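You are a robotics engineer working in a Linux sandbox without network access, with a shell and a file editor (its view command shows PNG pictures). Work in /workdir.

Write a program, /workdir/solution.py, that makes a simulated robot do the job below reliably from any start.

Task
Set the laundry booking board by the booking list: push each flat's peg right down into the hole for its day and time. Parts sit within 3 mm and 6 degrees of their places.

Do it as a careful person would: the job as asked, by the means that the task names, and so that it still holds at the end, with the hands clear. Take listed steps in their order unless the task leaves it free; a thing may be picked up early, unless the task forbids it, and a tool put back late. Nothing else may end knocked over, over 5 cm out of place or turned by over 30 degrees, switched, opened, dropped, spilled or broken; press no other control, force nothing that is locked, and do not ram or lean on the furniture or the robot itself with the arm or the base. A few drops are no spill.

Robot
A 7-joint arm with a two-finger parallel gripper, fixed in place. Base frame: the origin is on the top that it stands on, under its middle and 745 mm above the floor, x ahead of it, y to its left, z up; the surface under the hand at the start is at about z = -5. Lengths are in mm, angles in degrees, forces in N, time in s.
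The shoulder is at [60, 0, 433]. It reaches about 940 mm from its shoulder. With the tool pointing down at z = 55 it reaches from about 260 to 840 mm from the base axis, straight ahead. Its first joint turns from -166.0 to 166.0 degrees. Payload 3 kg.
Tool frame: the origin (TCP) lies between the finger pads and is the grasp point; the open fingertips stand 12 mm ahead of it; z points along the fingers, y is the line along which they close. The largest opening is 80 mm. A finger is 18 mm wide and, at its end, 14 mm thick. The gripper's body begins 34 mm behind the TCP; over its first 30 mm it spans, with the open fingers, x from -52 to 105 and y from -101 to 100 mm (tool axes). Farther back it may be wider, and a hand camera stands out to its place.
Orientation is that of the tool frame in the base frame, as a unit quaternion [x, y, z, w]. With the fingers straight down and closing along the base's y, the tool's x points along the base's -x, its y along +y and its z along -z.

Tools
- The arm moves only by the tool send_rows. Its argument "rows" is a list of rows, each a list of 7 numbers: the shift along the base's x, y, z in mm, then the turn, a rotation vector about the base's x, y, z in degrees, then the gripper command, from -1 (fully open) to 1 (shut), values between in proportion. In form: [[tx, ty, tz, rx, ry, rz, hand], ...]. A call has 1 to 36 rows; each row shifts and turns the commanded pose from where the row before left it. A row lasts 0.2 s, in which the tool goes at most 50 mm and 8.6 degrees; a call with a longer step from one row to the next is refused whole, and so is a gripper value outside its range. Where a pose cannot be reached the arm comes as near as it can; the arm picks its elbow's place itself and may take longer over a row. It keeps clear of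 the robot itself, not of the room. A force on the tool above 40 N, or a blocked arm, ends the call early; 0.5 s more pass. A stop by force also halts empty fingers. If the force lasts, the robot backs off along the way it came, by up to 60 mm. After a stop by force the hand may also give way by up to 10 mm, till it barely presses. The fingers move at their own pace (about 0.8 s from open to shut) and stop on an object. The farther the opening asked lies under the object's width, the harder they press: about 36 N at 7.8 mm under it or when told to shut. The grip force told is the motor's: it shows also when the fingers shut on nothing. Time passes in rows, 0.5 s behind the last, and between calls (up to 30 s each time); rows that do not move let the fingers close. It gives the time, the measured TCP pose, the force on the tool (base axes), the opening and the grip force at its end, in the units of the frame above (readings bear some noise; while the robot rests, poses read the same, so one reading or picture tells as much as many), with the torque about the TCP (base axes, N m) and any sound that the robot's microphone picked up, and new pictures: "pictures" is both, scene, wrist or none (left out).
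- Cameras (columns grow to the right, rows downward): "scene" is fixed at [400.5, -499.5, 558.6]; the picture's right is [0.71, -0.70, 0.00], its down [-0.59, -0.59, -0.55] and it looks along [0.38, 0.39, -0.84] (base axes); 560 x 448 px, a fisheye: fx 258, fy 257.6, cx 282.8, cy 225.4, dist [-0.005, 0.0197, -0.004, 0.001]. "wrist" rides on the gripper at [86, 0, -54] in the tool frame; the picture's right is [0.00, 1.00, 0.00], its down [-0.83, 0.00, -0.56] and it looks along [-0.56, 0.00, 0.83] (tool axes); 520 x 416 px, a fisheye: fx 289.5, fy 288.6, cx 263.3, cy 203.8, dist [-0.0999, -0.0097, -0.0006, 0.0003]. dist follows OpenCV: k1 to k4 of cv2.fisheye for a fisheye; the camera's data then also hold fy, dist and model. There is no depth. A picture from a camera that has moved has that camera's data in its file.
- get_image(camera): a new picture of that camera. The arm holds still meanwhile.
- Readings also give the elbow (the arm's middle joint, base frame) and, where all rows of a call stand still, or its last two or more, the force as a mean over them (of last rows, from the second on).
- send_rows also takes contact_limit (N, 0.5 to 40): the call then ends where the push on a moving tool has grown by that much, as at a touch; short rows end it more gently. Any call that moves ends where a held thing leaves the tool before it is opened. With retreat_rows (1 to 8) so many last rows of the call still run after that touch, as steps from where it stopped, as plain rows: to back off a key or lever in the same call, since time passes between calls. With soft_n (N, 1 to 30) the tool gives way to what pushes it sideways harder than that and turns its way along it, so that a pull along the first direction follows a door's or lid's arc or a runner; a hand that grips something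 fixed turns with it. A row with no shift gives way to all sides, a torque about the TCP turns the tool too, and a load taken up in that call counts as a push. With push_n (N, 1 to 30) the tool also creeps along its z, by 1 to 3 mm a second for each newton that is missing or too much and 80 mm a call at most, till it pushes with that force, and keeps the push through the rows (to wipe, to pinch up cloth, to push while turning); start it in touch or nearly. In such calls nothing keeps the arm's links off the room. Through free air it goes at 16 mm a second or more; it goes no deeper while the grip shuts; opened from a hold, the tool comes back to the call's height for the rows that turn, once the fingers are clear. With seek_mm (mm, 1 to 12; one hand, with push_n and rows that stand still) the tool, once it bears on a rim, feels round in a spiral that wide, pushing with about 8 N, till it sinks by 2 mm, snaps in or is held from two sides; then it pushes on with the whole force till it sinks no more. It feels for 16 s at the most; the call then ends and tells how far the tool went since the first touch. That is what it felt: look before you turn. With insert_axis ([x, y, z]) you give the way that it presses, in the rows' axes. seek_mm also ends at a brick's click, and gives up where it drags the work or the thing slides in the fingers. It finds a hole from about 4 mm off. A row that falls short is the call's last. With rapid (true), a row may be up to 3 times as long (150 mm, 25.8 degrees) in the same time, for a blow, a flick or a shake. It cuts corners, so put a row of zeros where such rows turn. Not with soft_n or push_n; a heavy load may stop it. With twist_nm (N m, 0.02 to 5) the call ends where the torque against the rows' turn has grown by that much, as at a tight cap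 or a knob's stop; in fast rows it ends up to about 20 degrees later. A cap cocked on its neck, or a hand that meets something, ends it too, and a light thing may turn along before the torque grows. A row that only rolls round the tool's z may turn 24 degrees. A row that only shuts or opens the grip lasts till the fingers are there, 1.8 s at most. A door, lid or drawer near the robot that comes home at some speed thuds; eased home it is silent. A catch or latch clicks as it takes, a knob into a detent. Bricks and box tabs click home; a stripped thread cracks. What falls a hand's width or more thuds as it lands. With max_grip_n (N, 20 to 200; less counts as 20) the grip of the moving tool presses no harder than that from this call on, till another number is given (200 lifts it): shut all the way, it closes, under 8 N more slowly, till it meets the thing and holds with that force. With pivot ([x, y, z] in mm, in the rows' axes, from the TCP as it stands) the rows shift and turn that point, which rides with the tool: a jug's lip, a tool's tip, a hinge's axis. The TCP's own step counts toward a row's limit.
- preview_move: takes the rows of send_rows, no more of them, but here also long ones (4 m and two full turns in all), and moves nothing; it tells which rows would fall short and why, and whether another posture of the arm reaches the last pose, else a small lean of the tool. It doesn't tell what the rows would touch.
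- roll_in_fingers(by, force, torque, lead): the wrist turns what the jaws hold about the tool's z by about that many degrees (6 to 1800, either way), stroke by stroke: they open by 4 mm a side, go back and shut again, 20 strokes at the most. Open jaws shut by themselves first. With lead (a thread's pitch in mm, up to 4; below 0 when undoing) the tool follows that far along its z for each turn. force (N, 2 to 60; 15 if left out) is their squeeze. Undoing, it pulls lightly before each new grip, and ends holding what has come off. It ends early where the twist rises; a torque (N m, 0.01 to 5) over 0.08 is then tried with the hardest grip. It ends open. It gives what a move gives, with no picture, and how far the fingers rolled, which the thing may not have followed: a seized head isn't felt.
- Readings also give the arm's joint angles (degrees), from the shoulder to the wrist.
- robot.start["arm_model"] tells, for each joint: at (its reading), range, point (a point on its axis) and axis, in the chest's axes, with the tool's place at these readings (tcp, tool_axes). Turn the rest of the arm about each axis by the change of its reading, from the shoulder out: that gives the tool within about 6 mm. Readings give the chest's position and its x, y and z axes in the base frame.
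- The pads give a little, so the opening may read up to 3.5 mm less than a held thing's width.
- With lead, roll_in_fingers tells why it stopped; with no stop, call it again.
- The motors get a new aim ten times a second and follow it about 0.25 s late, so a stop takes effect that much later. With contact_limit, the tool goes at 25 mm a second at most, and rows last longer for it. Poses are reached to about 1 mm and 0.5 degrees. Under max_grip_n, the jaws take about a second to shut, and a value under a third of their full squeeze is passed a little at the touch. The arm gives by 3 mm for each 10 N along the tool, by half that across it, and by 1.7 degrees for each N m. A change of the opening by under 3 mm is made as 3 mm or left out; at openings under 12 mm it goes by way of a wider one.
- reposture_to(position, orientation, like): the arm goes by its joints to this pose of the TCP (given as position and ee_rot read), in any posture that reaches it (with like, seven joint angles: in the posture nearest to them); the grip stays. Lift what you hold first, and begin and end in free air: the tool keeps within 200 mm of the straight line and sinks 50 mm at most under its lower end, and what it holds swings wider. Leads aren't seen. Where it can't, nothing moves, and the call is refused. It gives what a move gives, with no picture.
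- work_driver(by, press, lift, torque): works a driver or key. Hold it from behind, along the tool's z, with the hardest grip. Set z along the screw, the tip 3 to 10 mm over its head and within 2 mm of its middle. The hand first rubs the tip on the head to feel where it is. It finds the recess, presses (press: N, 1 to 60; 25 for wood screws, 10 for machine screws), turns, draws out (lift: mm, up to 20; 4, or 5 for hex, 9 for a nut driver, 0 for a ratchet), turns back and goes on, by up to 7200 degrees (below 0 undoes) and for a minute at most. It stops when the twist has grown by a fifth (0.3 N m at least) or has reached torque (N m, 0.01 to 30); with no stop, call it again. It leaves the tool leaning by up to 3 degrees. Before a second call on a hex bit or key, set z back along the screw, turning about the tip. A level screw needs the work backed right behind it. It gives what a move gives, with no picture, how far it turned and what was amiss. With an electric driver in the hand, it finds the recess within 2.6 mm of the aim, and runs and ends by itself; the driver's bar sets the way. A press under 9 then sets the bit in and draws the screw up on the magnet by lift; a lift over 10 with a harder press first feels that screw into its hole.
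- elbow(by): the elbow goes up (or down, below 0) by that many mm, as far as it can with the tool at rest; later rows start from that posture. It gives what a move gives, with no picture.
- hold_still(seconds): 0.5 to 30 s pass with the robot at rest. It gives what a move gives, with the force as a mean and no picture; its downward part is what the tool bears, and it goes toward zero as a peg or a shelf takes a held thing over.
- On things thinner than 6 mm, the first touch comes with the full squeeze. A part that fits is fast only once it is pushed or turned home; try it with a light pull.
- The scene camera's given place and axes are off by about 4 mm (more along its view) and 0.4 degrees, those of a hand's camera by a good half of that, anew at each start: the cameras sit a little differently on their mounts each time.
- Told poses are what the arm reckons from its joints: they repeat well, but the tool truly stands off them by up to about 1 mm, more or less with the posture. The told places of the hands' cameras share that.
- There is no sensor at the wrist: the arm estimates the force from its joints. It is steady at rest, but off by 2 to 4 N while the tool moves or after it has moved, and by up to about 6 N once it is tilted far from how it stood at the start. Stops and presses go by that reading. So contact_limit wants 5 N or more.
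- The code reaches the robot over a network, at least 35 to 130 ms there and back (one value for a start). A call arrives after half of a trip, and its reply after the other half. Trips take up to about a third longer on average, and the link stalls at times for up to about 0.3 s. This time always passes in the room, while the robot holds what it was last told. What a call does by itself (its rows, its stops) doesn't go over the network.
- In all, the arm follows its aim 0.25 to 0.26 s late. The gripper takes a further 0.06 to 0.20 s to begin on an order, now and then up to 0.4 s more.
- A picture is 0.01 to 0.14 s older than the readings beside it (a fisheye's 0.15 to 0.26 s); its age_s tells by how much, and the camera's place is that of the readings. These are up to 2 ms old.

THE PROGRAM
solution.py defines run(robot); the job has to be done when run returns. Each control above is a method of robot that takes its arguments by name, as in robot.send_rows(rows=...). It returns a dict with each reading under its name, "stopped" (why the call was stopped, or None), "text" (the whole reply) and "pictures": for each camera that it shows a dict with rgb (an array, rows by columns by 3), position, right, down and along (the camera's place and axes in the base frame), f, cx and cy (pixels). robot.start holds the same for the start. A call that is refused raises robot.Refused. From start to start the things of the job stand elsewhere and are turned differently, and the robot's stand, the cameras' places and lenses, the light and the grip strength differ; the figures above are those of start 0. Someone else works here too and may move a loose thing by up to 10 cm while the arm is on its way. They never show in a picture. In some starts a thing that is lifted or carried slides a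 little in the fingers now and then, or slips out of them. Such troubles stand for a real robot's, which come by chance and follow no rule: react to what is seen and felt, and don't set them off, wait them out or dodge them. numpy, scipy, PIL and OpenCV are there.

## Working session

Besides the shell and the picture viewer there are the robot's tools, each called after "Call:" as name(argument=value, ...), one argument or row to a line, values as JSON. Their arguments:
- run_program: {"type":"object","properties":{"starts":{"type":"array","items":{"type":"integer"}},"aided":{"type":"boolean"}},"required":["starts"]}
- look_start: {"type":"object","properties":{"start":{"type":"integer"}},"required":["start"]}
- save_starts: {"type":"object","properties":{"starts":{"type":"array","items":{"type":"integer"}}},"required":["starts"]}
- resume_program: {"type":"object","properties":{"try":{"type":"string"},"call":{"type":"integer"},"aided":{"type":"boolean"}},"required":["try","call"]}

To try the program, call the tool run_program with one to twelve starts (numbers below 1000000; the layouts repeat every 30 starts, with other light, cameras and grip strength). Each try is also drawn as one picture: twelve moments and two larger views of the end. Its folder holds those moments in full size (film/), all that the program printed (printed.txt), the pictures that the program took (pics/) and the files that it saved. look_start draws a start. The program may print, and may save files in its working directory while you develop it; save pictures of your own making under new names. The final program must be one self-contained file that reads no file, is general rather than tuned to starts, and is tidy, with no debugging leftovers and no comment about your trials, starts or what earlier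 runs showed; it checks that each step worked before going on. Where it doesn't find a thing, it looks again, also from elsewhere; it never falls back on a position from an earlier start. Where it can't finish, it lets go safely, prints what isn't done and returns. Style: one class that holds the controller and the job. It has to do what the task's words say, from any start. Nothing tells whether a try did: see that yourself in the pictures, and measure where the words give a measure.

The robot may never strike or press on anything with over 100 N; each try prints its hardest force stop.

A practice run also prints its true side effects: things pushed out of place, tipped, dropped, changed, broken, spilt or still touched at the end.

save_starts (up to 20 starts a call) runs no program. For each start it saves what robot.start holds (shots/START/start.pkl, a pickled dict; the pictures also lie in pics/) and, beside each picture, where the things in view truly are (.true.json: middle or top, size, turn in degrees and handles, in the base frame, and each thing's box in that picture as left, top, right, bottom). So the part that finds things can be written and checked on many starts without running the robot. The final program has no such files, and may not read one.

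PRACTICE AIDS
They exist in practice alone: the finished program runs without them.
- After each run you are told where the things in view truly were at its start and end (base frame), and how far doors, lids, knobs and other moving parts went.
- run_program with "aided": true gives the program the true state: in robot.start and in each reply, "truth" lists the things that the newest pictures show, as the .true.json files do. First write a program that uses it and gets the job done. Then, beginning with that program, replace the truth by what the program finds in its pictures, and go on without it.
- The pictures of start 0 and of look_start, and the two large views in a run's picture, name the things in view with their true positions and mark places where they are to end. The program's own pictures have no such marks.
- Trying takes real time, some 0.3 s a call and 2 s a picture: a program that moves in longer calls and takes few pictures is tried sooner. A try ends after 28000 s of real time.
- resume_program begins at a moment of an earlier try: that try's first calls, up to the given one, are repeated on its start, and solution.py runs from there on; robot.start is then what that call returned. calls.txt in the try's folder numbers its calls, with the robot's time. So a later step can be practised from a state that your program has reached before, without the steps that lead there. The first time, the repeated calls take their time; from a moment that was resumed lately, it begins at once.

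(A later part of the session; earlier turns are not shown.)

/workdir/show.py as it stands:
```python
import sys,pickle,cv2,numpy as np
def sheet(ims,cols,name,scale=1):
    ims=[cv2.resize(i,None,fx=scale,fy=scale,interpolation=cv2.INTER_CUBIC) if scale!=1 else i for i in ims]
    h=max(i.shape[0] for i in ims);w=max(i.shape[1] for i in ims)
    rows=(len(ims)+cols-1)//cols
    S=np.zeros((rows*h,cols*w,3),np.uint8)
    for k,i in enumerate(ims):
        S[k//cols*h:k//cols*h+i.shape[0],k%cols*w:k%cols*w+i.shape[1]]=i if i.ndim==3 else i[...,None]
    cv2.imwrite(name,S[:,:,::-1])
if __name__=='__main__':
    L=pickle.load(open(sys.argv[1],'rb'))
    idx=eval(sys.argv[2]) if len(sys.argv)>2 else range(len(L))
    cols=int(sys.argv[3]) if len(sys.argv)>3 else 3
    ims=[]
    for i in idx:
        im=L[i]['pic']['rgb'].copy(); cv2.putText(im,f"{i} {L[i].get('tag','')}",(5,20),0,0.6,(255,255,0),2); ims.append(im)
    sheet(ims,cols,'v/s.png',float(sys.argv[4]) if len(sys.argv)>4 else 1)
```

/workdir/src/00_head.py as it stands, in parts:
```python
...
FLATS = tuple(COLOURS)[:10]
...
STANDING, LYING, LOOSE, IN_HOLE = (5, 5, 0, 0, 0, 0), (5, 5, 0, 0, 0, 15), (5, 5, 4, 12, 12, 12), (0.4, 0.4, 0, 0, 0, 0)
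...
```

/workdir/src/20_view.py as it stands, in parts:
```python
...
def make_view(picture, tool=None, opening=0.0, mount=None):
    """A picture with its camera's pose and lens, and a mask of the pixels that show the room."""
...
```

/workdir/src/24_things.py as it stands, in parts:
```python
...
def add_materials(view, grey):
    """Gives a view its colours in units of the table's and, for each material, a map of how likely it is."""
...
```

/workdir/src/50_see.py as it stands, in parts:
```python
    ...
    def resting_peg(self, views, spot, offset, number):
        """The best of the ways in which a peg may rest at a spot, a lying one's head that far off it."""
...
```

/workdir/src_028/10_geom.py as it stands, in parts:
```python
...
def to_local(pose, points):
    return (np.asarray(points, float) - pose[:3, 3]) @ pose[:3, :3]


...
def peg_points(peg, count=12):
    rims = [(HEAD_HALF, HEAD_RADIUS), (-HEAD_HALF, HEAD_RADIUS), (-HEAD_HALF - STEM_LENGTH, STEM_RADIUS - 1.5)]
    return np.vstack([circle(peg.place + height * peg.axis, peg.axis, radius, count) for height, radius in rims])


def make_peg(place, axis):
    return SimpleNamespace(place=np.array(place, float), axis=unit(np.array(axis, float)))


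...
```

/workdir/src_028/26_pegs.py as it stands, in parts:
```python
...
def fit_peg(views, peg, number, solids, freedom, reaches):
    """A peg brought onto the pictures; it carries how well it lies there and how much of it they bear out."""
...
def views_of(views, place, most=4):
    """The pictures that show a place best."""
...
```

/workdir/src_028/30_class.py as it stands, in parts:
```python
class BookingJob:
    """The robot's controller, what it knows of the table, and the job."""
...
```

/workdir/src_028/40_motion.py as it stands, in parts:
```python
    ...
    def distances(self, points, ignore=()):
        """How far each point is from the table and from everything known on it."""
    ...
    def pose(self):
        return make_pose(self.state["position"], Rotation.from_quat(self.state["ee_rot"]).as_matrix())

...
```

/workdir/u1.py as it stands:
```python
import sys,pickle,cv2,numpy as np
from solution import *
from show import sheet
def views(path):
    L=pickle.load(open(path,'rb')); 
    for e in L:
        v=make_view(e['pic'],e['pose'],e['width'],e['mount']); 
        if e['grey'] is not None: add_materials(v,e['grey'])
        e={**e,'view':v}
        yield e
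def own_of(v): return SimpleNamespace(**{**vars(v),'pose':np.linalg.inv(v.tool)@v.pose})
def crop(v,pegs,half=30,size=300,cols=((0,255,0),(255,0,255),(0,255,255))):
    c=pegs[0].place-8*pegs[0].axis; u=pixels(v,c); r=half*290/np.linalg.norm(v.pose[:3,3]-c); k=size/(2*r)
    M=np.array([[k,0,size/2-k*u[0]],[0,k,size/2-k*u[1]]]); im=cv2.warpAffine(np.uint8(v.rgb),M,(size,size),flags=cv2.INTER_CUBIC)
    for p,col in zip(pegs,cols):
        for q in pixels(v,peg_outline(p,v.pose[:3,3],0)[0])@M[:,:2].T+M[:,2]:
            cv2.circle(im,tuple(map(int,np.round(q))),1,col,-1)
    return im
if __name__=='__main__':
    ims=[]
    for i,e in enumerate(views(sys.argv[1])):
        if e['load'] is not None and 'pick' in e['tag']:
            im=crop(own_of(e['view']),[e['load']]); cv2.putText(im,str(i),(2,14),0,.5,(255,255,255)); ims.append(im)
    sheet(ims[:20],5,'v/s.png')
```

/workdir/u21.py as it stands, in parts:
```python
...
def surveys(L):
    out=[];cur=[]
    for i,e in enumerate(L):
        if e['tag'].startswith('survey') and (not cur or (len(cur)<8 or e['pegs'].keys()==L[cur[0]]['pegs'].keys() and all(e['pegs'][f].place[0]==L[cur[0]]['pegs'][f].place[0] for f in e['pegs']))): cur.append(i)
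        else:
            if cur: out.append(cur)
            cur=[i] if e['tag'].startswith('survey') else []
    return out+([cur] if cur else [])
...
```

View /workdir/v/s.png

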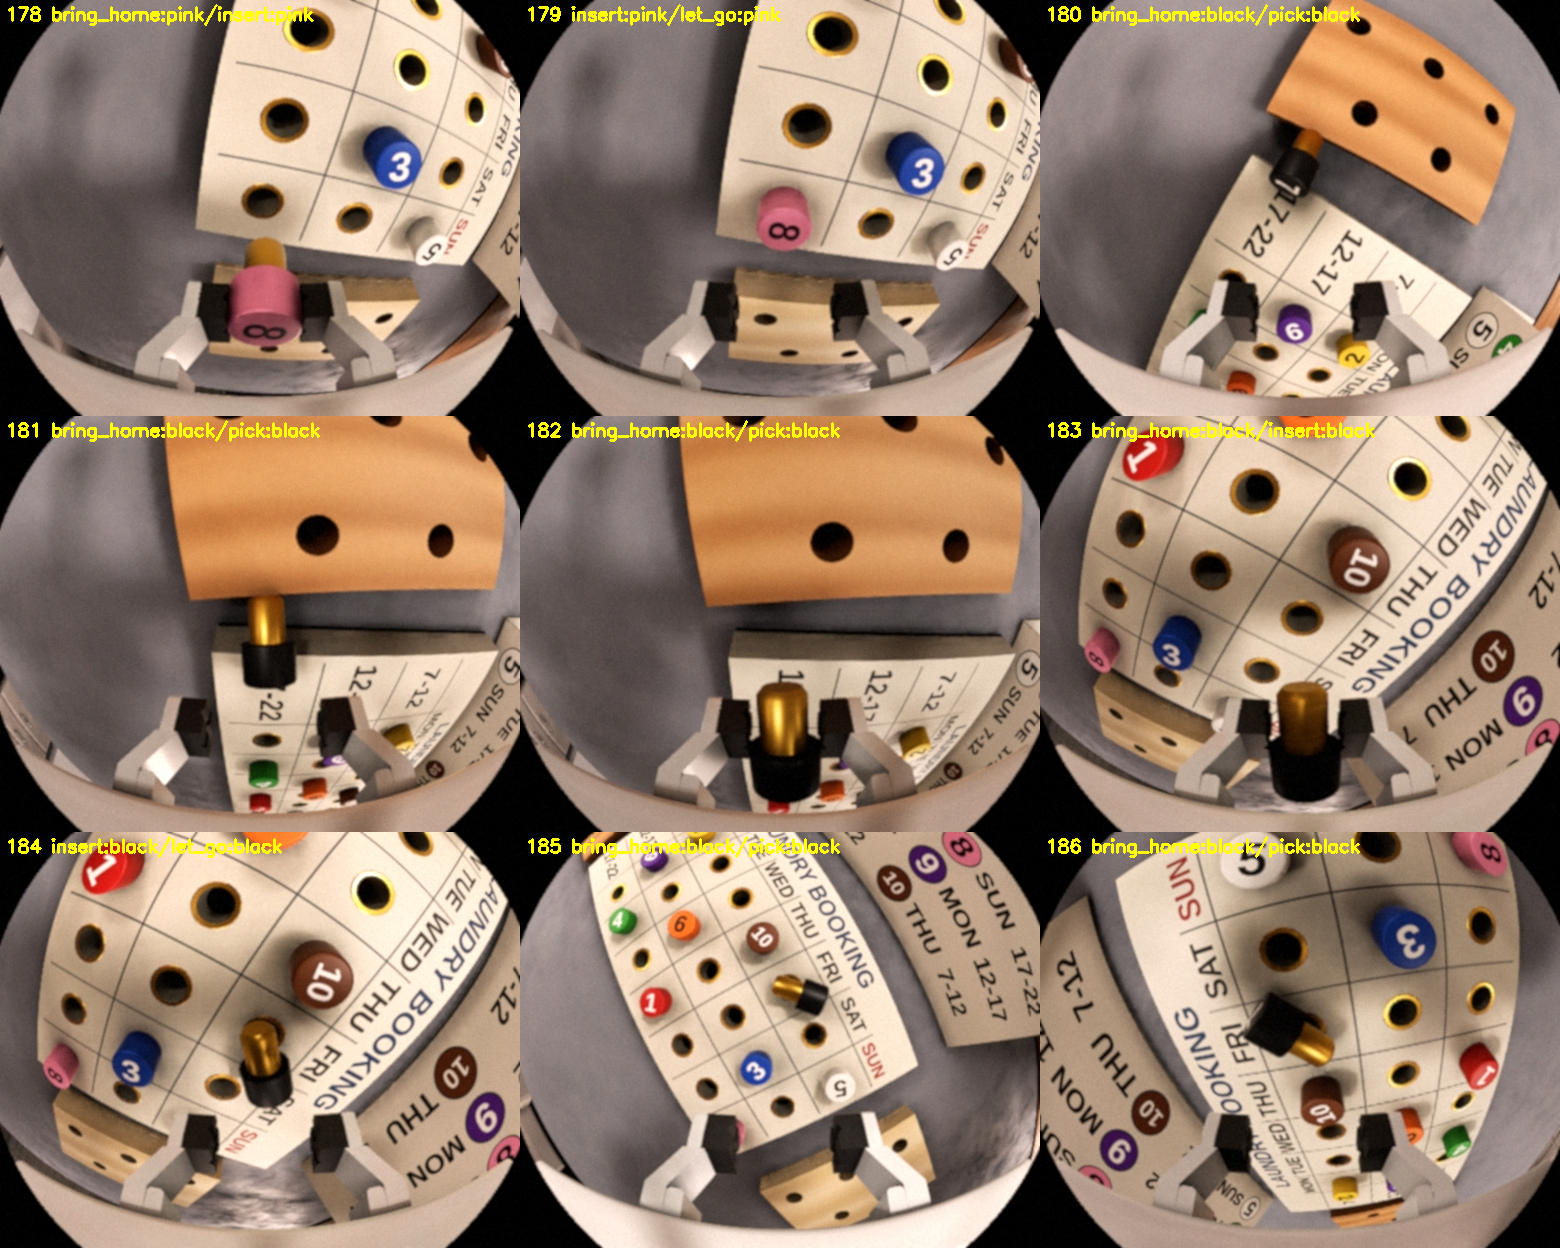

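```bash
cd /workdir; cat src/40_motion.py; grep -n "black" runs/039_start1070/log.txt | cut -c1-170
```

```text
    # ------------------------------------------------------------------------------------------ what is in the way

    @property
    def boxes(self):
        board = [] if self.board is None else [(self.board, BOARD_SIZE)]
        return board + [(block, BLOCK_SIZE) for block in self.blocks]

    @property
    def solids(self):
        return [box_faces(*box) for box in self.boxes] + ([] if self.list is None else [list_faces(self.list)])

    def distances(self, points, ignore=()):
        """How far each point is from the table and from everything known on it."""
        gap = np.minimum(points[:, 2] - self.table_z - self.unknown, stand_distance(points))
        if self.list is not None:
            gap = np.minimum(gap, list_distance(points, self.list))
        low = np.flatnonzero(points[:, 2] < self.table_z + 150)
        for pose, size in self.boxes:
            gap[low] = np.minimum(gap[low], box_distance(points[low], pose, size))
        for flat, peg in self.pegs.items():
            if flat not in ignore:
                near = low[np.abs(points[low, :2] - peg.place[:2]).max(1) < 110]
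                gap[near] = np.minimum(gap[near], peg_distance(points[near], peg))
        return gap

    def beyond_table(self, points):
        """How far points lie outside (above 0) or inside the part of the table that has been seen."""
        if self.map is None:
            return np.zeros(len(points))
        x, y, _ = to_local(self.map, points).T
        step = MAP_X[1] - MAP_X[0]
        return self.off_table[np.clip((y - MAP_Y[0]) / step + 0.5, 0, len(MAP_Y) - 1).astype(int),
                              np.clip((x - MAP_X[0]) / step + 0.5, 0, len(MAP_X) - 1).astype(int)]

    def unseen_distance(self, points):
        """The distance to the space beyond the work table, where there may be things that were not looked at."""
        return np.maximum(points[:, 2] - self.table_z - 300, 130 - self.beyond_table(points))

    def ground(self, points):
        """The height over the table of what a peg would rest on at each point; below 0 where none can be."""
        points = points * [1, 1, 0] + self.table_z * UP
        height = sum(size[2] * (box_distance(points, pose, size) < 0) for pose, size in self.boxes)
        covered = np.minimum(list_distance(points, self.list), stand_distance(points + 88 * UP)) < 0
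        return np.where(covered | (self.beyond_table(points) > 30), -1, height)

    def hand_gap(self, poses, opening, load=None, part=slice(None)):
        """The hand's least distance from anything at each pose and opening, a peg in its fingers included."""
        poses, shut = np.reshape(poses, (-1, 4, 4)), hand_points(0)[part]
        shape = shut + np.reshape(opening, (-1, 1, 1)) * (hand_points(1)[part] - shut)
        if load is not None:
            shape = np.vstack([shape[0], peg_points(load)])
        points = (shape @ poses[:, :3, :3].transpose(0, 2, 1) + poses[:, None, :3, 3]).reshape(-1, 3)
        return np.minimum(self.distances(points), self.unseen_distance(points)).reshape(len(poses), -1).min(1)

    def arm_gap(self, joints):
        links = link_poses(joints)
        frames = links[:, ARM_BALLS[:, 0].astype(int)]
        centres = (frames[..., :3, :3] @ ARM_BALLS[:, 1:4, None])[..., 0] + frames[..., :3, 3]
        gap = self.distances(centres.reshape(-1, 3)).reshape(len(links), -1)
        wrist = centres[:, -WRIST_BALLS:]
        unseen = self.unseen_distance(wrist.reshape(-1, 3)).reshape(len(links), -1)
        upper_arm = unit(links[:, 2, :3, 3] - SHOULDER)[:, None]
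        along = np.clip(((wrist - SHOULDER) * upper_arm).sum(-1, keepdims=True), 0, 316)
        own = np.linalg.norm(wrist - SHOULDER - along * upper_arm, axis=-1) - 62
        gap[:, -WRIST_BALLS:] = np.minimum.reduce([gap[:, -WRIST_BALLS:], unseen, own])
        return (gap - ARM_BALLS[:, 4]).min(1)

    # ------------------------------------------------------------------------------------------ planning moves

    def best_posture(self, pose, descent=0.0):
        """The easiest posture at a pose from which the tool can go straight down that far: (cost, joints)."""
        options = postures_for(pose)
        if not len(options):
            return None
        room = np.minimum(options - JOINT_RANGE[:, 0], JOINT_RANGE[:, 1] - options).min(1)
        gap = self.arm_gap(options)
        elbow = link_poses(options)[:, 3, 2, 3]
        travel = np.abs(options - self.joints)
        twist = 0.10 * np.abs(options[:, 2]) + 0.03 * np.abs(options[:, 4])
        cost = (0.06 * travel.max(1) + 0.02 * travel.sum(1) + twist + 0.08 * (elbow.max() - elbow)
                + 0.6 * np.maximum(15 - room, 0) + 0.3 * np.maximum(35 - gap, 0))
        order = [i for i in np.argsort(cost) if gap[i] > ARM_MARGIN]
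        for i in order[:24:3]:
            if self.can_descend(options[i], pose, descent):
                return cost[i], options[i]
        return None

    def can_descend(self, joints, pose, descent):
        steps = int(np.ceil(descent / 20))
        for k in range(steps):
            after = nearest_posture(shifted(pose, -UP * descent * (k + 1) / steps), joints)
            if after is None or np.abs(after - joints).max() > 14:
                return False
            joints = after
        room = np.minimum(joints - JOINT_RANGE[:, 0], JOINT_RANGE[:, 1] - joints).min()
        return room > 2 and self.arm_gap(joints)[0] > ARM_MARGIN

    def ranked(self, options, most=40):
        """Of options with a cost, a pose and a descent, those that the arm reaches, with their joints, best first."""
        found = []
        for option in sorted(options, key=lambda o: o.cost):
            if len(found) >= most or (len(found) > 2 and option.cost > min(o.cost for o in found)):
                break
            posture = self.best_posture(option.pose, option.descent)
            if posture is not None:
                found.append(changed(option, cost=option.cost + posture[0], joints=posture[1]))
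        return sorted(found, key=lambda o: o.cost)

    def posture_gap(self, joints):
        poses = link_poses(joints)[:, -1]
        return np.minimum(self.hand_gap(poses, self.opening, self.load), self.arm_gap(joints))

    def way_is_free(self, start, end, margins):
        """Whether the joints can go straight between two postures; the margin may be smaller at the ends."""
        coarse = link_poses(np.linspace(start, end, 9))[:, -1, :3, 3]
        length = np.linalg.norm(np.diff(coarse, axis=0), axis=1).sum() + 2 * np.abs(end - start)[4:].max()
        count = int(length / 12) + 3
        run = np.linspace(0, length, count)
        needed = np.minimum(np.minimum(margins[0] + 0.1 * run, margins[1] + 0.1 * run[::-1]) - 1, WAY_MARGIN)
        joints = np.linspace(start, end, count)
        return all((self.posture_gap(joints[k::4]) >= needed[k::4]).all() for k in range(min(4, count)))

    def raised(self, joints, by):
        """A posture with the tool that much higher, drawn in toward the shoulder as far as it has to be."""
        pose = tool_pose(joints)
        inward = unit((SHOULDER - pose[:3, 3]) * [1, 1, 0])
        for pull in (0, 30, -40, 70, 130):
            after = nearest_posture(shifted(pose, by * UP + pull * inward), joints)
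            if after is not None and np.abs(after - joints).max() < 25 + 0.25 * by:
                return after
        return None

    def route(self, goal):
        """Postures that lead to the goal clear of everything and as low as may be, or None."""
        start = self.joints
        lifts = (0, 35, 90, 180, 300)
        ups = [[joints if by == 0 else self.raised(joints, by) for by in lifts] for joints in (start, goal)]
        gaps, checked = {}, {}

        def gap(joints):
            if joints.tobytes() not in gaps:
                gaps[joints.tobytes()] = self.posture_gap(joints)[0]
            return gaps[joints.tobytes()]

        def free(a, b):
            key = a.tobytes() + b.tobytes()
            if key not in checked:
                ends = [min(gap(j), WAY_MARGIN) if j is start or j is goal else WAY_MARGIN for j in (a, b)]
                checked[key] = a is b or self.way_is_free(a, b, ends)
            return checked[key]

        def detours(a, b, count):
            """Postures about half way: first on the tool's straight line, then drawn at random."""
            middle = (a + b) / 2
            line = (tool_pose(a)[:3, 3] + tool_pose(b)[:3, 3]) / 2
            outward = unit((line - SHOULDER) * [1, 1, 0])
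            for by in (0 * UP, 40 * UP, 100 * outward, 120 * UP):
                yield nearest_posture(make_pose(line + by, tool_pose(middle)[:3, :3]), middle)
            for _ in range(count):
                yield np.clip(middle + self.random.normal(0, 22, 7) - [0, 20, 0, 0, 0, 0, 0],
                              JOINT_RANGE[:, 0] + 5, JOINT_RANGE[:, 1] - 5)

        pairs = sorted(itertools.product(range(len(lifts)), repeat=2), key=lambda p: (max(p), sum(p)))
        for count in (0, 12):
            for i, k in pairs:
                a, b = ups[0][i], ups[1][k]
                if a is None or b is None or not free(start, a) or not free(b, goal):
                    continue
                ends = ([a] if i else []), ([b] if k else []) + [goal]
                if free(a, b):
                    return ends[0] + ends[1]
                for via in detours(a, b, count) if i == k or count else ():
                    if via is not None and gap(via) > WAY_MARGIN and free(a, via) and free(via, b):
                        return ends[0] + [via] + ends[1]
        return None

    # ------------------------------------------------------------------------------------------ moving

    @property
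    def pose(self):
        return make_pose(self.state["position"], Rotation.from_quat(self.state["ee_rot"]).as_matrix())

    @property
    def joints(self):
        return np.array(self.state["joint angles"], float)

    @property
    def opening(self):
        return float(self.state["width"])

    def swing_to(self, goal):
        """Goes straight by the joints, in legs too short for the arm to take a way of its own."""
        start = self.joints
        for joints in np.linspace(start, goal, int(np.abs(goal - start).max() / JOINT_LEG) + 2)[1:]:
            pose = tool_pose(joints)
            try:
                self.state = self.robot.reposture_to(position=pose[:3, 3].tolist(), like=joints.tolist(),
                                                     orientation=Rotation.from_matrix(pose[:3, :3]).as_quat().tolist())
            except self.robot.Refused:
                return False
            if self.hindered() or np.linalg.norm(self.pose[:3, 3] - pose[:3, 3]) > 6:
                return False
        return True

    def hindered(self):
        """Whether the last move was stopped, or brought a link against something, which may have shifted it."""
        leant = "leant on" in self.state["text"]
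        self.in_doubt |= leant
        return leant or bool(self.state["stopped"])

    def go_to_best(self, options):
        """Goes to the first of the ranked options to which there is a way, and returns it."""
        for option in options[:5]:
            load = self.load
            way = self.route(option.joints)
            if way is not None and all(self.swing_to(joints) for joints in way):
                return option
            if load is not None and not self.holds_something():
                break
        return None

    def glide(self, legs, **options):
        """Takes the tool along straight legs, each a pose and a speed. Returns whether it got there unhindered."""
        rows, start = [], self.pose
        for pose, speed in legs:
            shift = pose[:3, 3] - start[:3, 3]
            turn = Rotation.from_matrix(pose[:3, :3] @ start[:3, :3].T).as_rotvec(degrees=True)
            count = int(max(np.ceil(np.linalg.norm(shift) / (0.2 * speed)), np.ceil(np.linalg.norm(turn) / 5), 1))
            rows += [[float(v) for v in (*shift / count, *turn / count, self.fingers)]] * count
            start = pose
        for first in range(0, len(rows), 36):
            self.state = self.robot.send_rows(rows=rows[first:first + 36], **options)
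            if self.hindered():
                return False
        return np.linalg.norm(self.pose[:3, 3] - start[:3, 3]) < 3

    def rise(self, by=HOVER):
        return self.glide([(shifted(self.pose, min(by, 12) * UP), 30), (shifted(self.pose, by * UP), 110)])

    def set_opening(self, opening):
        self.fingers = float(np.clip(1 - opening / 40.0, -1, 1))
        self.state = self.robot.send_rows(rows=[[0, 0, 0, 0, 0, 0, self.fingers]])

    def holds_something(self):
        return self.state["grip_force"] > 5 and self.opening > 9

    def look_at(self, target, distance, tilt=CAMERA_DOWN_TILT, yaw=None, weight=0.25):
        """Pictures a point from about that far, as near to the tilt and the yaw asked as the arm gets."""
        options = []
        for turn, swing, extra in itertools.product(range(0, 360, 20), (0, -15, 15, -30, 30, 45), (0, 70, 160)):
            axes = tool_axes(turn + (yaw or 0), tilt + swing)
            pose = make_pose(target - axes @ (CAMERA_AT + (distance + extra) * CAMERA_RAY), axes)
            cost = 0.5 * abs(swing) + 0.2 * extra + (0 if yaw is None else weight * abs(wrapped(turn)))
            options.append(SimpleNamespace(pose=pose, cost=cost, descent=0.0))
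        gaps = self.hand_gap([o.pose for o in options], self.opening, self.load)
        if self.go_to_best(self.ranked([o for o, gap in zip(options, gaps) if gap > 2 * WAY_MARGIN])) is None:
            return None
        return self.picture()

7:      black peg[ 563.5 -533.    35.4][  0   0 100] q0.85 e50 l243 board[-319.3 -102.3   40. ]
43:  183s p27 confirm:black -> True peg[ 563.  -533.2   35.4][  0   0 100] q0.89 e68 l97 cpu0
45: 190s p28 pick:black -> True  cpu1
49:193s p28 bring_home:black -> False  cpu2
60:      black peg[ 548.8 -420.7   27.4][  0   0 100] q0.49 e28 l395 board[-207.7  -82.6   32. ]
147:      black peg[ 553.1 -425.7   27.4][  0   0 100] q0.34 e14 l298 board[-212.6  -87.    32. ]
174:      missing ['black'] blocks [array([310.3,  -0.2,   0. ]), array([-295.7,  -34.7,    0. ])] cpu41
186:      black peg[ 121.3 -672.8   27.4][  0   0 100] q0.47 e28 l118 board[-479.1  333.    32. ]
188:  768s p113 confirm:black -> False None cpu0
189: 768s p113 pick:black -> False  cpu1
190:768s p113 bring_home:black -> False  cpu1
201:      black peg[ 548.6 -424.3   27.4][-36  57  74] q0.48 e25 l450 board[-211.3  -82.5   31.9]
220:      black peg[ 551.9 -418.1   27.4][  0   0 100] q0.46 e26 l241 board[-205.   -85.5   32. ]
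239:      black peg[ 551.7 -427.    19.1][-21  80  56] q0.52 e19 l239 board[-213.8  -85.7   23.6]
241:  988s p142 confirm:black -> True peg[ 551.1 -427.1   19.3][-22  78  58] q0.49 e18 l347 cpu1
243: 988s p142 pick:black -> False  cpu2
244:988s p142 bring_home:black -> False  cpu2
261:      black peg[ 554.5 -427.9   27.4][  0   0 100] q0.35 e15 l411 board[-214.6  -88.5   32. ]
281:  1155s p164 confirm:black -> True peg[ 554.3 -428.9   27.4][  0   0 100] q0.38 e19 l82 cpu0
283:  1162s p165 confirm:black -> True peg[ 548.1 -426.3    5.4][   0    0 -100] q0.71 e26 l86 cpu0
284: 1162s p165 pick:black -> False  cpu2
285:1162s p165 bring_home:black -> False  cpu2
312:  1266s p181 confirm:black -> True peg[ 550.1 -423.1   27.4][  0   0 100] q0.40 e20 l82 cpu0
314:  1271s p182 confirm:black -> True peg[ 548.6 -425.2   27.4][  0   0 100] q0.36 e15 l114 cpu0
316: 1277s p183 pick:black -> True  cpu2
320:   1292s p185 confirm:black -> True peg[ 451.9 -134.2   59.4][  0   0 100] q0.56 e42 l133 cpu0
321:1292s p185 bring_home:black -> False  cpu4
322:  1300s p186 confirm:black -> True peg[ 447.3 -132.    37.4][  0   0 100] q0.11 e16 l82 cpu0
324:  1309s p187 confirm:black -> True peg[ 447.1 -132.1   37.4][  0   0 100] q0.29 e29 l97 cpu0
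326: 1314s p187 pick:black -> False  cpu3
327:1314s p187 bring_home:black -> False  cpu3
337:      black peg[ 447.2 -131.9   37.4][  0   0 100] q0.13 e15 l380 board[76.1 32.2 42. ]
```

```bash
cd /workdir; cat > u30.py <<'E'
import sys,pickle
from u21 import *
from u1 import crop,sheet
def job_at(L,i):
    e=L[i]
    st={'position':e['pose'][:3,3],'ee_rot':Rotation.from_matrix(e['pose'][:3,:3]).as_quat(),'joint angles':e['q'],'width':e['width'],'pictures':{'wrist':e['pic']}}
    j=BookingJob(SimpleNamespace(start=st,Refused=Exception))
    for k in ('mount','grey','board','list','blocks','load'): setattr(j,k,e[k])
    j.pegs=dict(e['pegs']); j.table_z=j.board[2,3]; j.unknown=0.; j.holes=dict(zip(FLATS,[11,0,16,5,18,7,12,20,1,9]))
    return j
def view_at(L,i): e=L[i]; return add_materials(make_view(e['pic'],e['pose'],e['width'],e['mount']),e['grey'])
def b(p): return f"{np.round(p.place,1)} {np.round(p.axis,2)} q{p.quality:.2f} e{p.evidence:.0f} l{p.length:.0f}"
if __name__=='__main__':
    L=pickle.load(open('runs/039_start1070/log.pkl','rb'))
    j=job_at(L,180); j.pegs.pop('black')
    V=[view_at(L,i) for i in (141,163,164,180,181)]
    p=make_peg([551.1,-427.1,22],[-22,78,58])
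    for _ in range(3): p=fit_peg(V,p,6,j.solids,LOOSE,(6,4,3,2,2)); print(b(p), to_local(j.board,p.place), j.distances(peg_points(p),FLATS).min())
    for v in V: print(b(fit_peg([v],p,6,j.solids,(0.3,)*6,(2,2))), np.round(v.pose[:3,3]-p.place))
    print('rest',b(j.resting_peg(V,np.array([550,-425,20.]),0,6)))
    sheet([crop(v,[p],36,300) for v in V],5,'v/s.png')
E
python u30.py
```

```text
[ 549.4 -426.7   24. ] [-0.   0.7  0.7] q0.40 e7 l512 [-213.7  -83.4   28.5] -10.812736200442991
[ 549.2 -426.6   24.3] [-0.   0.7  0.8] q0.40 e7 l505 [-213.6  -83.2   28.8] -9.83721732099329
[ 549.2 -426.6   24.4] [-0.   0.7  0.8] q0.40 e7 l501 [-213.6  -83.1   28.9] -9.659891545800662
[ 549.1 -426.6   24.4] [-0.   0.7  0.8] q0.44 e18 l102 [  6.   1. 205.]
[ 549.2 -426.5   24.4] [-0.   0.7  0.8] q0.44 e14 l102 [  7.   2. 213.]
[ 549.1 -426.6   24.3] [-0.   0.7  0.8] q0.30 e-10 l100 [  6. -96.  98.]
[ 549.2 -426.6   24.4] [-0.   0.7  0.8] q0.44 e17 l102 [ -1.   2. 191.]
[ 549.2 -426.6   24.4] [-0.   0.7  0.8] q0.37 e-3 l101 [  2. -81. 117.]
rest [ 548.8 -423.9   27.4] [0. 0. 1.] q0.40 e20 l470
```

View /workdir/v/s.png

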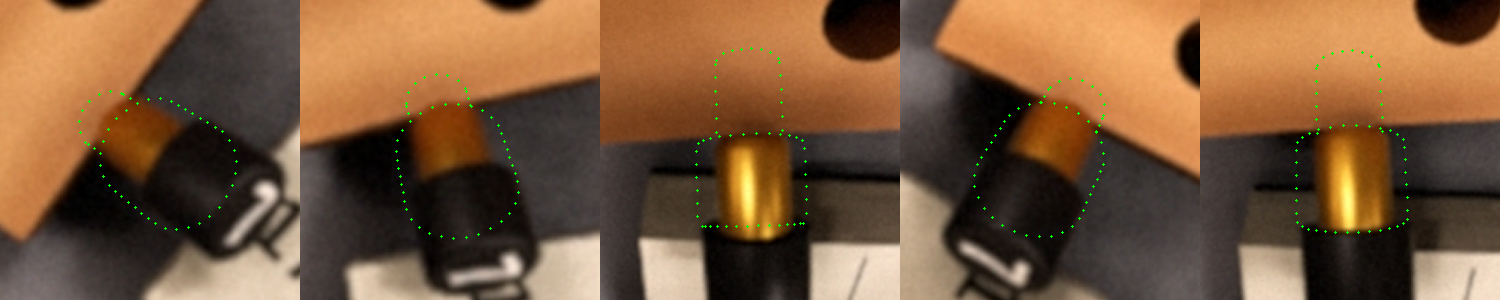

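```bash
cd /workdir; cat > u31.py <<'E'
from u30 import *
L=pickle.load(open('runs/039_start1070/log.pkl','rb'))
j=job_at(L,180); j.pegs.pop('black')
V=[view_at(L,i) for i in (141,163,164,180,181)]
p=make_peg([549,-417,40],[0,80,55])
for _ in range(3): p=fit_peg(V,p,6,j.solids,LOOSE,(6,4,3,2,2)); print(b(p), to_local(j.board,p.place), j.distances(peg_points(p),FLATS).min())
for v in V: print(b(fit_peg([v],p,6,j.solids,(0.3,)*6,(2,2))), np.round(v.pose[:3,3]-p.place))
A=surveys(L); print([a[0] for a in A])
ims=[crop(v,[p],36,300) for v in V]
for a in A[1:]:
    W=views_of([view_at(L,i) for i in a],p.place); print(a[0],len(W),b(fit_peg(W,p,6,j.solids,LOOSE,(3,2,2))), '|', b(j.resting_peg(W,p.place,0,6)))
ims+=[crop(v,[p],36,300) for v in W]
sheet(ims,5,'v/s.png')
E
python u31.py
```

```text
[ 547.6 -412.6   37.2] [-0.1  0.9  0.5] q0.81 e57 l703 [-199.7  -80.9   41.7] 0.5035599937581878
[ 547.5 -412.5   37. ] [-0.1  0.9  0.5] q0.81 e57 l702 [-199.6  -80.9   41.5] 0.5088129538825754
[ 547.6 -412.6   37.1] [-0.1  0.9  0.5] q0.81 e57 l703 [-199.6  -80.9   41.6] 0.6314329785005057
[ 547.6 -412.9   37.1] [-0.1  0.9  0.5] q0.76 e53 l148 [  7. -13. 192.]
[ 547.8 -412.5   37. ] [-0.1  0.9  0.5] q0.81 e61 l148 [  8. -12. 200.]
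[ 547.4 -412.5   37.1] [-0.1  0.9  0.5] q0.87 e58 l123 [   8. -110.   85.]
[ 547.8 -412.7   37. ] [-0.1  0.9  0.5] q0.79 e57 l148 [  1. -12. 178.]
[ 547.4 -412.4   37.1] [-0.1  0.9  0.5] q0.89 e66 l136 [  3. -95. 104.]
[6, 28, 74, 89, 97, 113, 123, 133, 144, 187]
28 4 [ 546.8 -411.5   39. ] [-0.1  0.8  0.5] q0.74 e56 l540 | [ 548.7 -417.6   30. ] [-0.1  0.9  0.4] q0.53 e10 l384
74 3 [ 546.6 -413.1   37.8] [-0.1  0.8  0.5] q0.65 e47 l401 | [ 545.  -414.9   32.9] [0.6 0.3 0.8] q0.50 e31 l337
89 3 [ 547.2 -411.8   38.6] [-0.1  0.9  0.5] q0.75 e58 l439 | [ 550.9 -412.1   29.3] [-0.3  0.7  0.7] q0.56 e35 l390
97 3 [ 548.4 -412.4   39.9] [-0.1  0.8  0.5] q0.72 e47 l374 | [ 548.6 -415.8    8.4] [-0.1 -1.   0. ] q0.35 e-5 l158
113 4 [ 548.  -411.3   38.4] [-0.1  0.8  0.5] q0.69 e50 l563 | [ 551.6 -413.3   27.7] [-0.2  0.8  0.6] q0.55 e26 l442
123 2 [ 549.8 -410.    31.4] [-0.1  0.9  0.5] q0.72 e48 l296 | [ 551.7 -424.6   20.8] [-0.1  0.7  0.7] q0.35 e3 l220
133 3 [ 547.3 -414.8   36.8] [-0.1  0.8  0.6] q0.69 e49 l300 | [ 547.4 -414.7   33.7] [-0.2  0.2  1. ] q0.65 e22 l205
144 4 [ 547.2 -413.4   39.8] [-0.1  0.8  0.5] q0.71 e54 l558 | [ 547.2 -414.6   27.4] [0. 0. 1.] q0.54 e6 l349
187 4 [ 547.6 -410.9   38.1] [-0.1  0.8  0.6] q0.16 e-31 l588 | [ 549.5 -422.5   19.9] [-0.   0.4  0.9] q0.26 e-14 l421
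```

```bash
cd /workdir; cat > u32.py <<'E'
import glob,re,numpy as np,collections
C=[];Ld=[];S=[]
for f in sorted(glob.glob('runs/02[5-9]*/log.txt')+glob.glob('runs/03*/log.txt')):
    T=open(f).read().split('\n'); run=f[5:-8]
    last=max([i for i,l in enumerate(T) if 'survey ->' in l] or [0])
    for i,l in enumerate(T):
        m=re.search(r'p(\d+) confirm:(\w+) -> True peg\[(.*?)\]\[(.*?)\] q([\d.]+) e(-?\d+) l(\d+)',l)
        if m: C.append((float(m[5]),int(m[6]),run,m[1],m[2],m[3],m[4],m[7]))
        m=re.search(r'p(\d+) load (.*) -> (.*) q([\d.]+) w([\d.]+)',l)
        if m: Ld.append((float(m[4]),run,m[1],m[2],m[3],m[5]))
        m=re.search(r'^      (\w+) peg\[(.*?)\]\[(.*?)\] q([\d.]+) e(-?\d+) l(\d+)',l)
        if m and i>last: S.append((float(m[4]),int(m[5]),run,m[1],m[2]))
print(len(C),len(Ld),len(S))
for c in sorted(C)[:60]: print(c)
print(np.percentile([c[0] for c in C],[2,5,10,25,50]))
for c in sorted(Ld)[:45]: print(c)
print(np.percentile([c[0] for c in Ld],[2,5,10,25,50]))
for c in sorted(S)[:25]: print(c)
E
python u32.py
```

```text
1471 1180 389
(0.11, 16, '039_start1070', '186', 'black', ' 447.3 -132.    37.4', '  0   0 100', '82')
(0.27, 27, '026_start137', '80', 'white', '376.7 318.7  37.3', '  0   0 100', '98')
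(0.29, 29, '039_start1070', '187', 'black', ' 447.1 -132.1   37.4', '  0   0 100', '97')
(0.31, 31, '036_start1009', '42', 'white', '323.1 366.5  37.6', '  0   0 100', '98')
(0.33, 33, '039_start1039', '42', 'white', '323.8 366.4  37.1', '  0   0 100', '98')
(0.33, 33, '039_start1083', '34', 'white', '346.  371.9  36.6', '  0   0 100', '97')
(0.34, 34, '036_start1095', '38', 'white', '326.2 376.1  36.9', '  0   0 100', '97')
(0.35, 35, '029_start581', '90', 'white', '380.2 308.6  37. ', '  0   0 100', '97')
(0.36, 15, '039_start1070', '182', 'black', ' 548.6 -425.2   27.4', '  0   0 100', '114')
(0.36, 36, '025_start125', '133', 'white', '304.  309.8  36.9', '  0   0 100', '97')
(0.38, 19, '039_start1070', '164', 'black', ' 554.3 -428.9   27.4', '  0   0 100', '82')
(0.4, 20, '039_start1070', '181', 'black', ' 550.1 -423.1   27.4', '  0   0 100', '82')
(0.44, 44, '026_start135', '38', 'white', '326.3 376.3  37.5', '  0   0 100', '97')
(0.45, 45, '036_start1047', '34', 'pink', '410.7 362.4  36.9', '  0   0 100', '96')
(0.46, 44, '036_start1047', '30', 'white', '332.3 288.8  36.9', '  0   0 100', '64')
(0.47, 46, '036_start1117', '91', 'white', '438.9  70.1  36.7', '  0   0 100', '98')
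(0.47, 47, '029_start440', '169', 'pink', '559.3 -45.8  37.1', '  0   0 100', '97')
(0.48, 10, '036_start1010', '43', 'yellow', '667.1  51.9   9.4', '-10 -99   0', '127')
(0.48, 48, '025_start133', '75', 'white', '337.3 287.2  37.3', '  0   0 100', '97')
(0.48, 48, '036_start1117', '27', 'pink', '546.9  75.1  36.7', '  0   0 100', '97')
(0.49, 18, '039_start1070', '142', 'black', ' 551.1 -427.1   19.3', '-22  78  58', '347')
(0.49, 48, '025_start128', '72', 'white', '375.7 241.2  36.8', '  0   0 100', '97')
(0.49, 48, '026_start140', '101', 'white', '452.3 -40.2  37.2', '  0   0 100', '98')
(0.5, 29, '029_start440', '92', 'pink', '431.  121.5  27.1', '  0   0 100', '85')
(0.5, 49, '025_start122', '54', 'white', '483.4  22.9  38.3', '  0   0 100', '97')
(0.5, 49, '026_start144', '55', 'white', '364.1 310.8  36.9', '  0   0 100', '97')
(0.5, 50, '036_start1010', '89', 'white', '451.6 -40.4  38.4', '  0   0 100', '97')
(0.5, 50, '039_start1070', '163', 'white', '451.5 -39.9  37.4', '  0   0 100', '97')
(0.51, 48, '036_start440', '91', 'white', '452.  -40.9  35.9', '  0   0 100', '70')
(0.51, 51, '026_start143', '80', 'white', '413.1 301.7  37.4', '  0   0 100', '97')
(0.52, 52, '026_start149', '38', 'white', '450.6  51.   37.4', '  0   0 100', '97')
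(0.52, 52, '029_start440', '390', 'white', '451.9 -40.8  37.1', '  0   0 100', '97')
(0.53, 33, '036_start1047', '19', 'orange', '252.1 349.2  34.9', '  0   0 100', '98')
(0.53, 53, '025_start122', '50', 'pink', '591.5  26.6  38.3', '  0   0 100', '97')
(0.53, 53, '036_start440', '120', 'pink', '560.2 -45.7  35.9', '  0   0 100', '98')
(0.54, 34, '026_start148', '32', 'white', '808.2 345.9  40.1', '  0   0 100', '98')
(0.54, 39, '025_start125', '130', 'white', ' -5.3 438.2  26.9', '  0   0 100', '132')
(0.54, 54, '026_start137', '84', 'pink', '452.2 396.2  37.3', '  0   0 100', '97')
(0.55, 54, '039_start1083', '129', 'pink', '422.4 448.1  36.6', '  0   0 100', '98')
(0.56, 33, '029_start440', '227', 'orange', '383.7  62.5  27.1', '  0   0 100', '82')
(0.56, 42, '039_start1070', '185', 'black', ' 451.9 -134.2   59.4', '  0   0 100', '133')
(0.56, 55, '029_start581', '52', 'pink', '454.7 386.9  37. ', '  0   0 100', '97')
(0.56, 56, '025_start127', '100', 'white', '439.4  69.9  37. ', '  0   0 100', '97')
(0.56, 56, '027_start178', '52', 'black', '572.8 350.7  42.2', '  0   0 100', '97')
(0.57, 36, '026_start137', '77', 'white', '264.  452.2  35.3', '  0   0 100', '97')
(0.57, 43, '025_start125', '128', 'white', ' -4.9 438.1  26.9', '  0   0 100', '140')
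(0.57, 56, '025_start125', '48', 'pink', '377.2 388.4  36.9', '  0   0 100', '97')
(0.57, 57, '027_start186', '44', 'white', '276.6 372.6  38.1', '  0   0 100', '97')
(0.57, 57, '039_start1075', '49', 'white', '381.9 336.7  35.8', '  0   0 100', '97')
(0.58, 43, '036_start440', '93', 'yellow', '674.7  54.1   6.9', ' 19 -98   0', '128')
(0.58, 44, '029_start440', '166', 'pink', '431.5 122.1  57.1', '  0   0 100', '132')
(0.58, 58, '025_start129', '61', 'white', '361.4 239.   42.2', '  0   0 100', '97')
(0.59, 58, '026_start140', '116', 'pink', '559.7 -45.   37.2', '  0   0 100', '98')
(0.59, 59, '026_start134', '34', 'white', '339.4 376.6  37.7', '  0   0 100', '97')
(0.6, 59, '026_start144', '51', 'pink', '435.8 391.5  36.9', '  0   0 100', '97')
(0.61, 40, '036_start1117', '24', 'pink', '519.7 253.2  34.7', '  0   0 100', '97')
(0.61, 46, '026_start143', '15', 'brown', '694.   18.5  27.4', '  0   0 100', '123')
(0.61, 47, '026_start140', '94', 'white', '345.9 281.1   8.2', '-76 -66   0', '128')
(0.61, 61, '027_start216', '38', 'white', '275.9 371.7  36.4', '  0   0 100', '97')
(0.61, 61, '036_start1009', '144', 'pink', '401.3 439.6  37.6', '  0   0 100', '98')
[0.514 0.635 0.72  0.81  0.91 ]
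(0.0, '025_start127', '59', '[-22.8   0.   16.7] -118.0', '[-22.8   0.   16.7] -118.0', '15.9')
(0.0, '026_start137', '106', '[-21.9  -0.   18.4] -118.0', '[-21.9  -0.   18.4] -118.0', '15.8')
(0.0, '026_start143', '33', '[5.7 9.2 6. ] 90.0', '[5.7 9.2 6. ] 90.0', '45.1')
(0.0, '026_start143', '34', '[5.7 9.2 6. ] 90.0', '[5.7 9.2 6. ] 90.0', '45.1')
(0.0, '026_start143', '65', '[1.5 0.  5.8] -104.0', '[1.5 0.  5.8] -104.0', '31.0')
(0.0, '026_start143', '66', '[1.5 0.  5.8] -104.0', '[1.5 0.  5.8] -104.0', '31.0')
(0.0, '026_start149', '49', '[-22.8   0.   16.7] -118.0', '[-22.8   0.   16.7] -118.0', '15.7')
(0.0, '036_start1047', '37', '[-21.9   0.   18.4] -118.0', '[-21.9   0.   18.4] -118.0', '15.9')
(0.0, '036_start1047', '51', '[-0.  0.  6.] 90.0', '[-0.  0.  6.] 90.0', '31.3')
(0.0, '036_start1047', '52', '[-0.  0.  6.] 90.0', '[-0.  0.  6.] 90.0', '31.3')
(0.0, '036_start1095', '56', '[-21.9   0.   18.4] -118.0', '[-21.9   0.   18.4] -118.0', '15.6')
(0.0, '036_start1095', '57', '[-21.9   0.   18.4] -118.0', '[-21.9   0.   18.4] -118.0', '15.6')
(0.0, '039_start1038', '25', '[-13.   -0.9   9.4] -104.0', '[-13.   -0.9   9.4] -104.0', '25.4')
(0.0, '039_start1038', '26', '[-13.   -0.9   9.4] -104.0', '[-13.   -0.9   9.4] -104.0', '25.4')
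(0.0, '039_start1038', '88', '[0. 0. 6.] -90.0', '[0. 0. 6.] -90.0', '31.0')
(0.0, '039_start1038', '89', '[0. 0. 6.] -90.0', '[0. 0. 6.] -90.0', '31.0')
(0.0, '039_start1070', '183', '[0. 0. 5.] 0.0', '[0. 0. 5.] 0.0', '24.8')
(0.0, '039_start1070', '184', '[0. 0. 5.] 0.0', '[0. 0. 5.] 0.0', '24.8')
(0.0, '039_start1070', '47', '[-21.9   0.   18.4] -118.0', '[-21.9   0.   18.4] -118.0', '15.6')
(0.0, '039_start1075', '56', '[-22.8   0.   16.7] -118.0', '[-22.8   0.   16.7] -118.0', '15.7')
(0.0, '039_start1075', '57', '[-22.8   0.   16.7] -118.0', '[-22.8   0.   16.7] -118.0', '15.7')
(0.0, '039_start1083', '177', '[-21.9   0.   18.4] -118.0', '[-21.9   0.   18.4] -118.0', '15.6')
(0.0, '039_start1083', '75', '[-21.9  -0.   18.4] -118.0', '[-21.9  -0.   18.4] -118.0', '15.6')
(0.4, '036_start1010', '55', '[-21.9   0.   18.4] -118.0', '[-22.3  -0.   18.5] -118.0', '16.0')
(0.41, '025_start132', '50', '[-22.8   0.5  22.6] -135.0', '[-22.8  -0.4  22.7] -135.0', '15.6')
(0.41, '029_start440', '260', '[-21.9   0.   18.4] -118.0', '[-22.   -0.3  18.5] -118.0', '15.8')
(0.41, '029_start440', '261', '[-22.   -0.3  18.5] -118.0', '[-22.   -0.3  18.5] -118.0', '15.8')
(0.41, '036_start440', '81', '[-21.5  -0.2  18.5] -118.0', '[-21.6  -0.   18.2] -118.0', '15.8')
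(0.41, '039_start1057', '68', '[-22.8   0.   16.7] -118.0', '[-22.8  -0.2  16.7] -118.0', '15.7')
(0.41, '039_start1070', '61', '[-21.9   0.   18.4] -118.0', '[-22.   -0.2  18.5] -118.0', '15.8')
(0.41, '039_start1083', '76', '[-21.9  -0.   18.4] -118.0', '[-21.9   0.3  18.6] -118.0', '15.6')
(0.42, '025_start129', '51', '[-23.2   0.5  16.7] -118.0', '[-23.2   0.7  16.1] -118.0', '16.0')
(0.42, '025_start132', '64', '[-21.1   0.1  18.5] -118.0', '[-21.1   0.5  18.7] -118.0', '16.0')
(0.42, '026_start140', '60', '[-22.8   0.   16.7] -118.0', '[-21.5  -0.5  16.8] -118.0', '15.7')
(0.42, '026_start143', '84', '[-21.9   0.2  16.8] -118.0', '[-21.9   0.4  16.9] -118.0', '15.7')
(0.42, '036_start1009', '133', '[-22.5  -0.1  18.5] -118.0', '[-22.5  -0.5  17.9] -118.0', '16.0')
(0.43, '025_start127', '71', '[-23.8   0.   16.7] -118.0', '[-23.8   0.1  15.7] -118.0', '15.9')
(0.43, '025_start129', '50', '[-22.8  -0.   16.7] -118.0', '[-23.2   0.5  16.7] -118.0', '16.0')
(0.43, '026_start140', '61', '[-21.5  -0.5  16.8] -118.0', '[-21.5  -1.1  18. ] -118.0', '15.7')
(0.43, '027_start216', '85', '[-21.3   0.2  18.5] -118.0', '[-21.3   1.   19.2] -118.0', '16.1')
(0.43, '029_start440', '379', '[-21.6  -0.2  18.5] -118.0', '[-21.6  -0.4  18.1] -118.0', '15.8')
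(0.43, '036_start1010', '41', '[-21.9   0.   18.4] -118.0', '[-22.5  -0.2  18.4] -118.0', '15.7')
(0.43, '036_start1010', '56', '[-22.3  -0.   18.5] -118.0', '[-22.3  -0.3  19.1] -118.0', '16.0')
(0.43, '036_start1010', '79', '[-22.5  -0.3  18.4] -118.0', '[-22.5  -0.4  18.3] -118.0', '15.9')
(0.43, '036_start440', '41', '[-21.9   0.   18.4] -118.0', '[-22.1  -0.5  18.4] -118.0', '15.5')
[0.4058 0.45   0.58   0.7175 0.8   ]
(0.13, 15, '039_start1070', 'black', ' 447.2 -131.9   37.4')
(0.31, 18, '026_start137', 'white', '376.9 319.1  37.3')
(0.32, 17, '029_start581', 'white', '380.2 308.7  37. ')
(0.32, 19, '039_start1070', 'white', '451.5 -39.9  37.4')
(0.36, 20, '036_start1117', 'white', '438.8  70.4  36.7')
(0.37, 25, '025_start122', 'white', '483.5  23.3  38.3')
(0.38, 25, '039_start1083', 'white', '345.8 371.8  36.6')
(0.38, 26, '026_start135', 'white', '326.7 375.9  37.5')
(0.39, 22, '036_start440', 'white', '451.7 -41.   35.9')
(0.39, 31, '036_start1009', 'white', '323.2 366.1  37.6')
(0.39, 32, '026_start140', 'white', '452.1 -39.9  37.2')
(0.4, 30, '027_start208', 'white', '664.3 348.3  41.5')
(0.4, 31, '027_start178', 'white', '665.3 347.7  42.2')
(0.4, 32, '026_start144', 'white', '364.2 310.7  36.9')
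(0.41, 25, '025_start125', 'white', '303.6 309.6  36.9')
(0.41, 33, '039_start1028', 'white', '376.2 241.   36.7')
(0.41, 33, '039_start1038', 'white', '345.4 372.2  36.7')
(0.42, 29, '036_start1047', 'white', '332.4 288.7  36.9')
(0.42, 36, '039_start1039', 'white', '323.8 366.1  37.1')
(0.43, 39, '025_start128', 'white', '375.6 241.   36.8')
(0.44, 36, '039_start1075', 'white', '382.  337.   35.8')
(0.44, 39, '026_start139', 'white', '323.7 366.7  37.4')
(0.45, 35, '025_start122', 'pink', '591.7  27.1  38.3')
(0.45, 43, '026_start143', 'white', '413.1 301.6  37.4')
(0.45, 44, '036_start1010', 'white', '451.8 -40.3  38.4')
```

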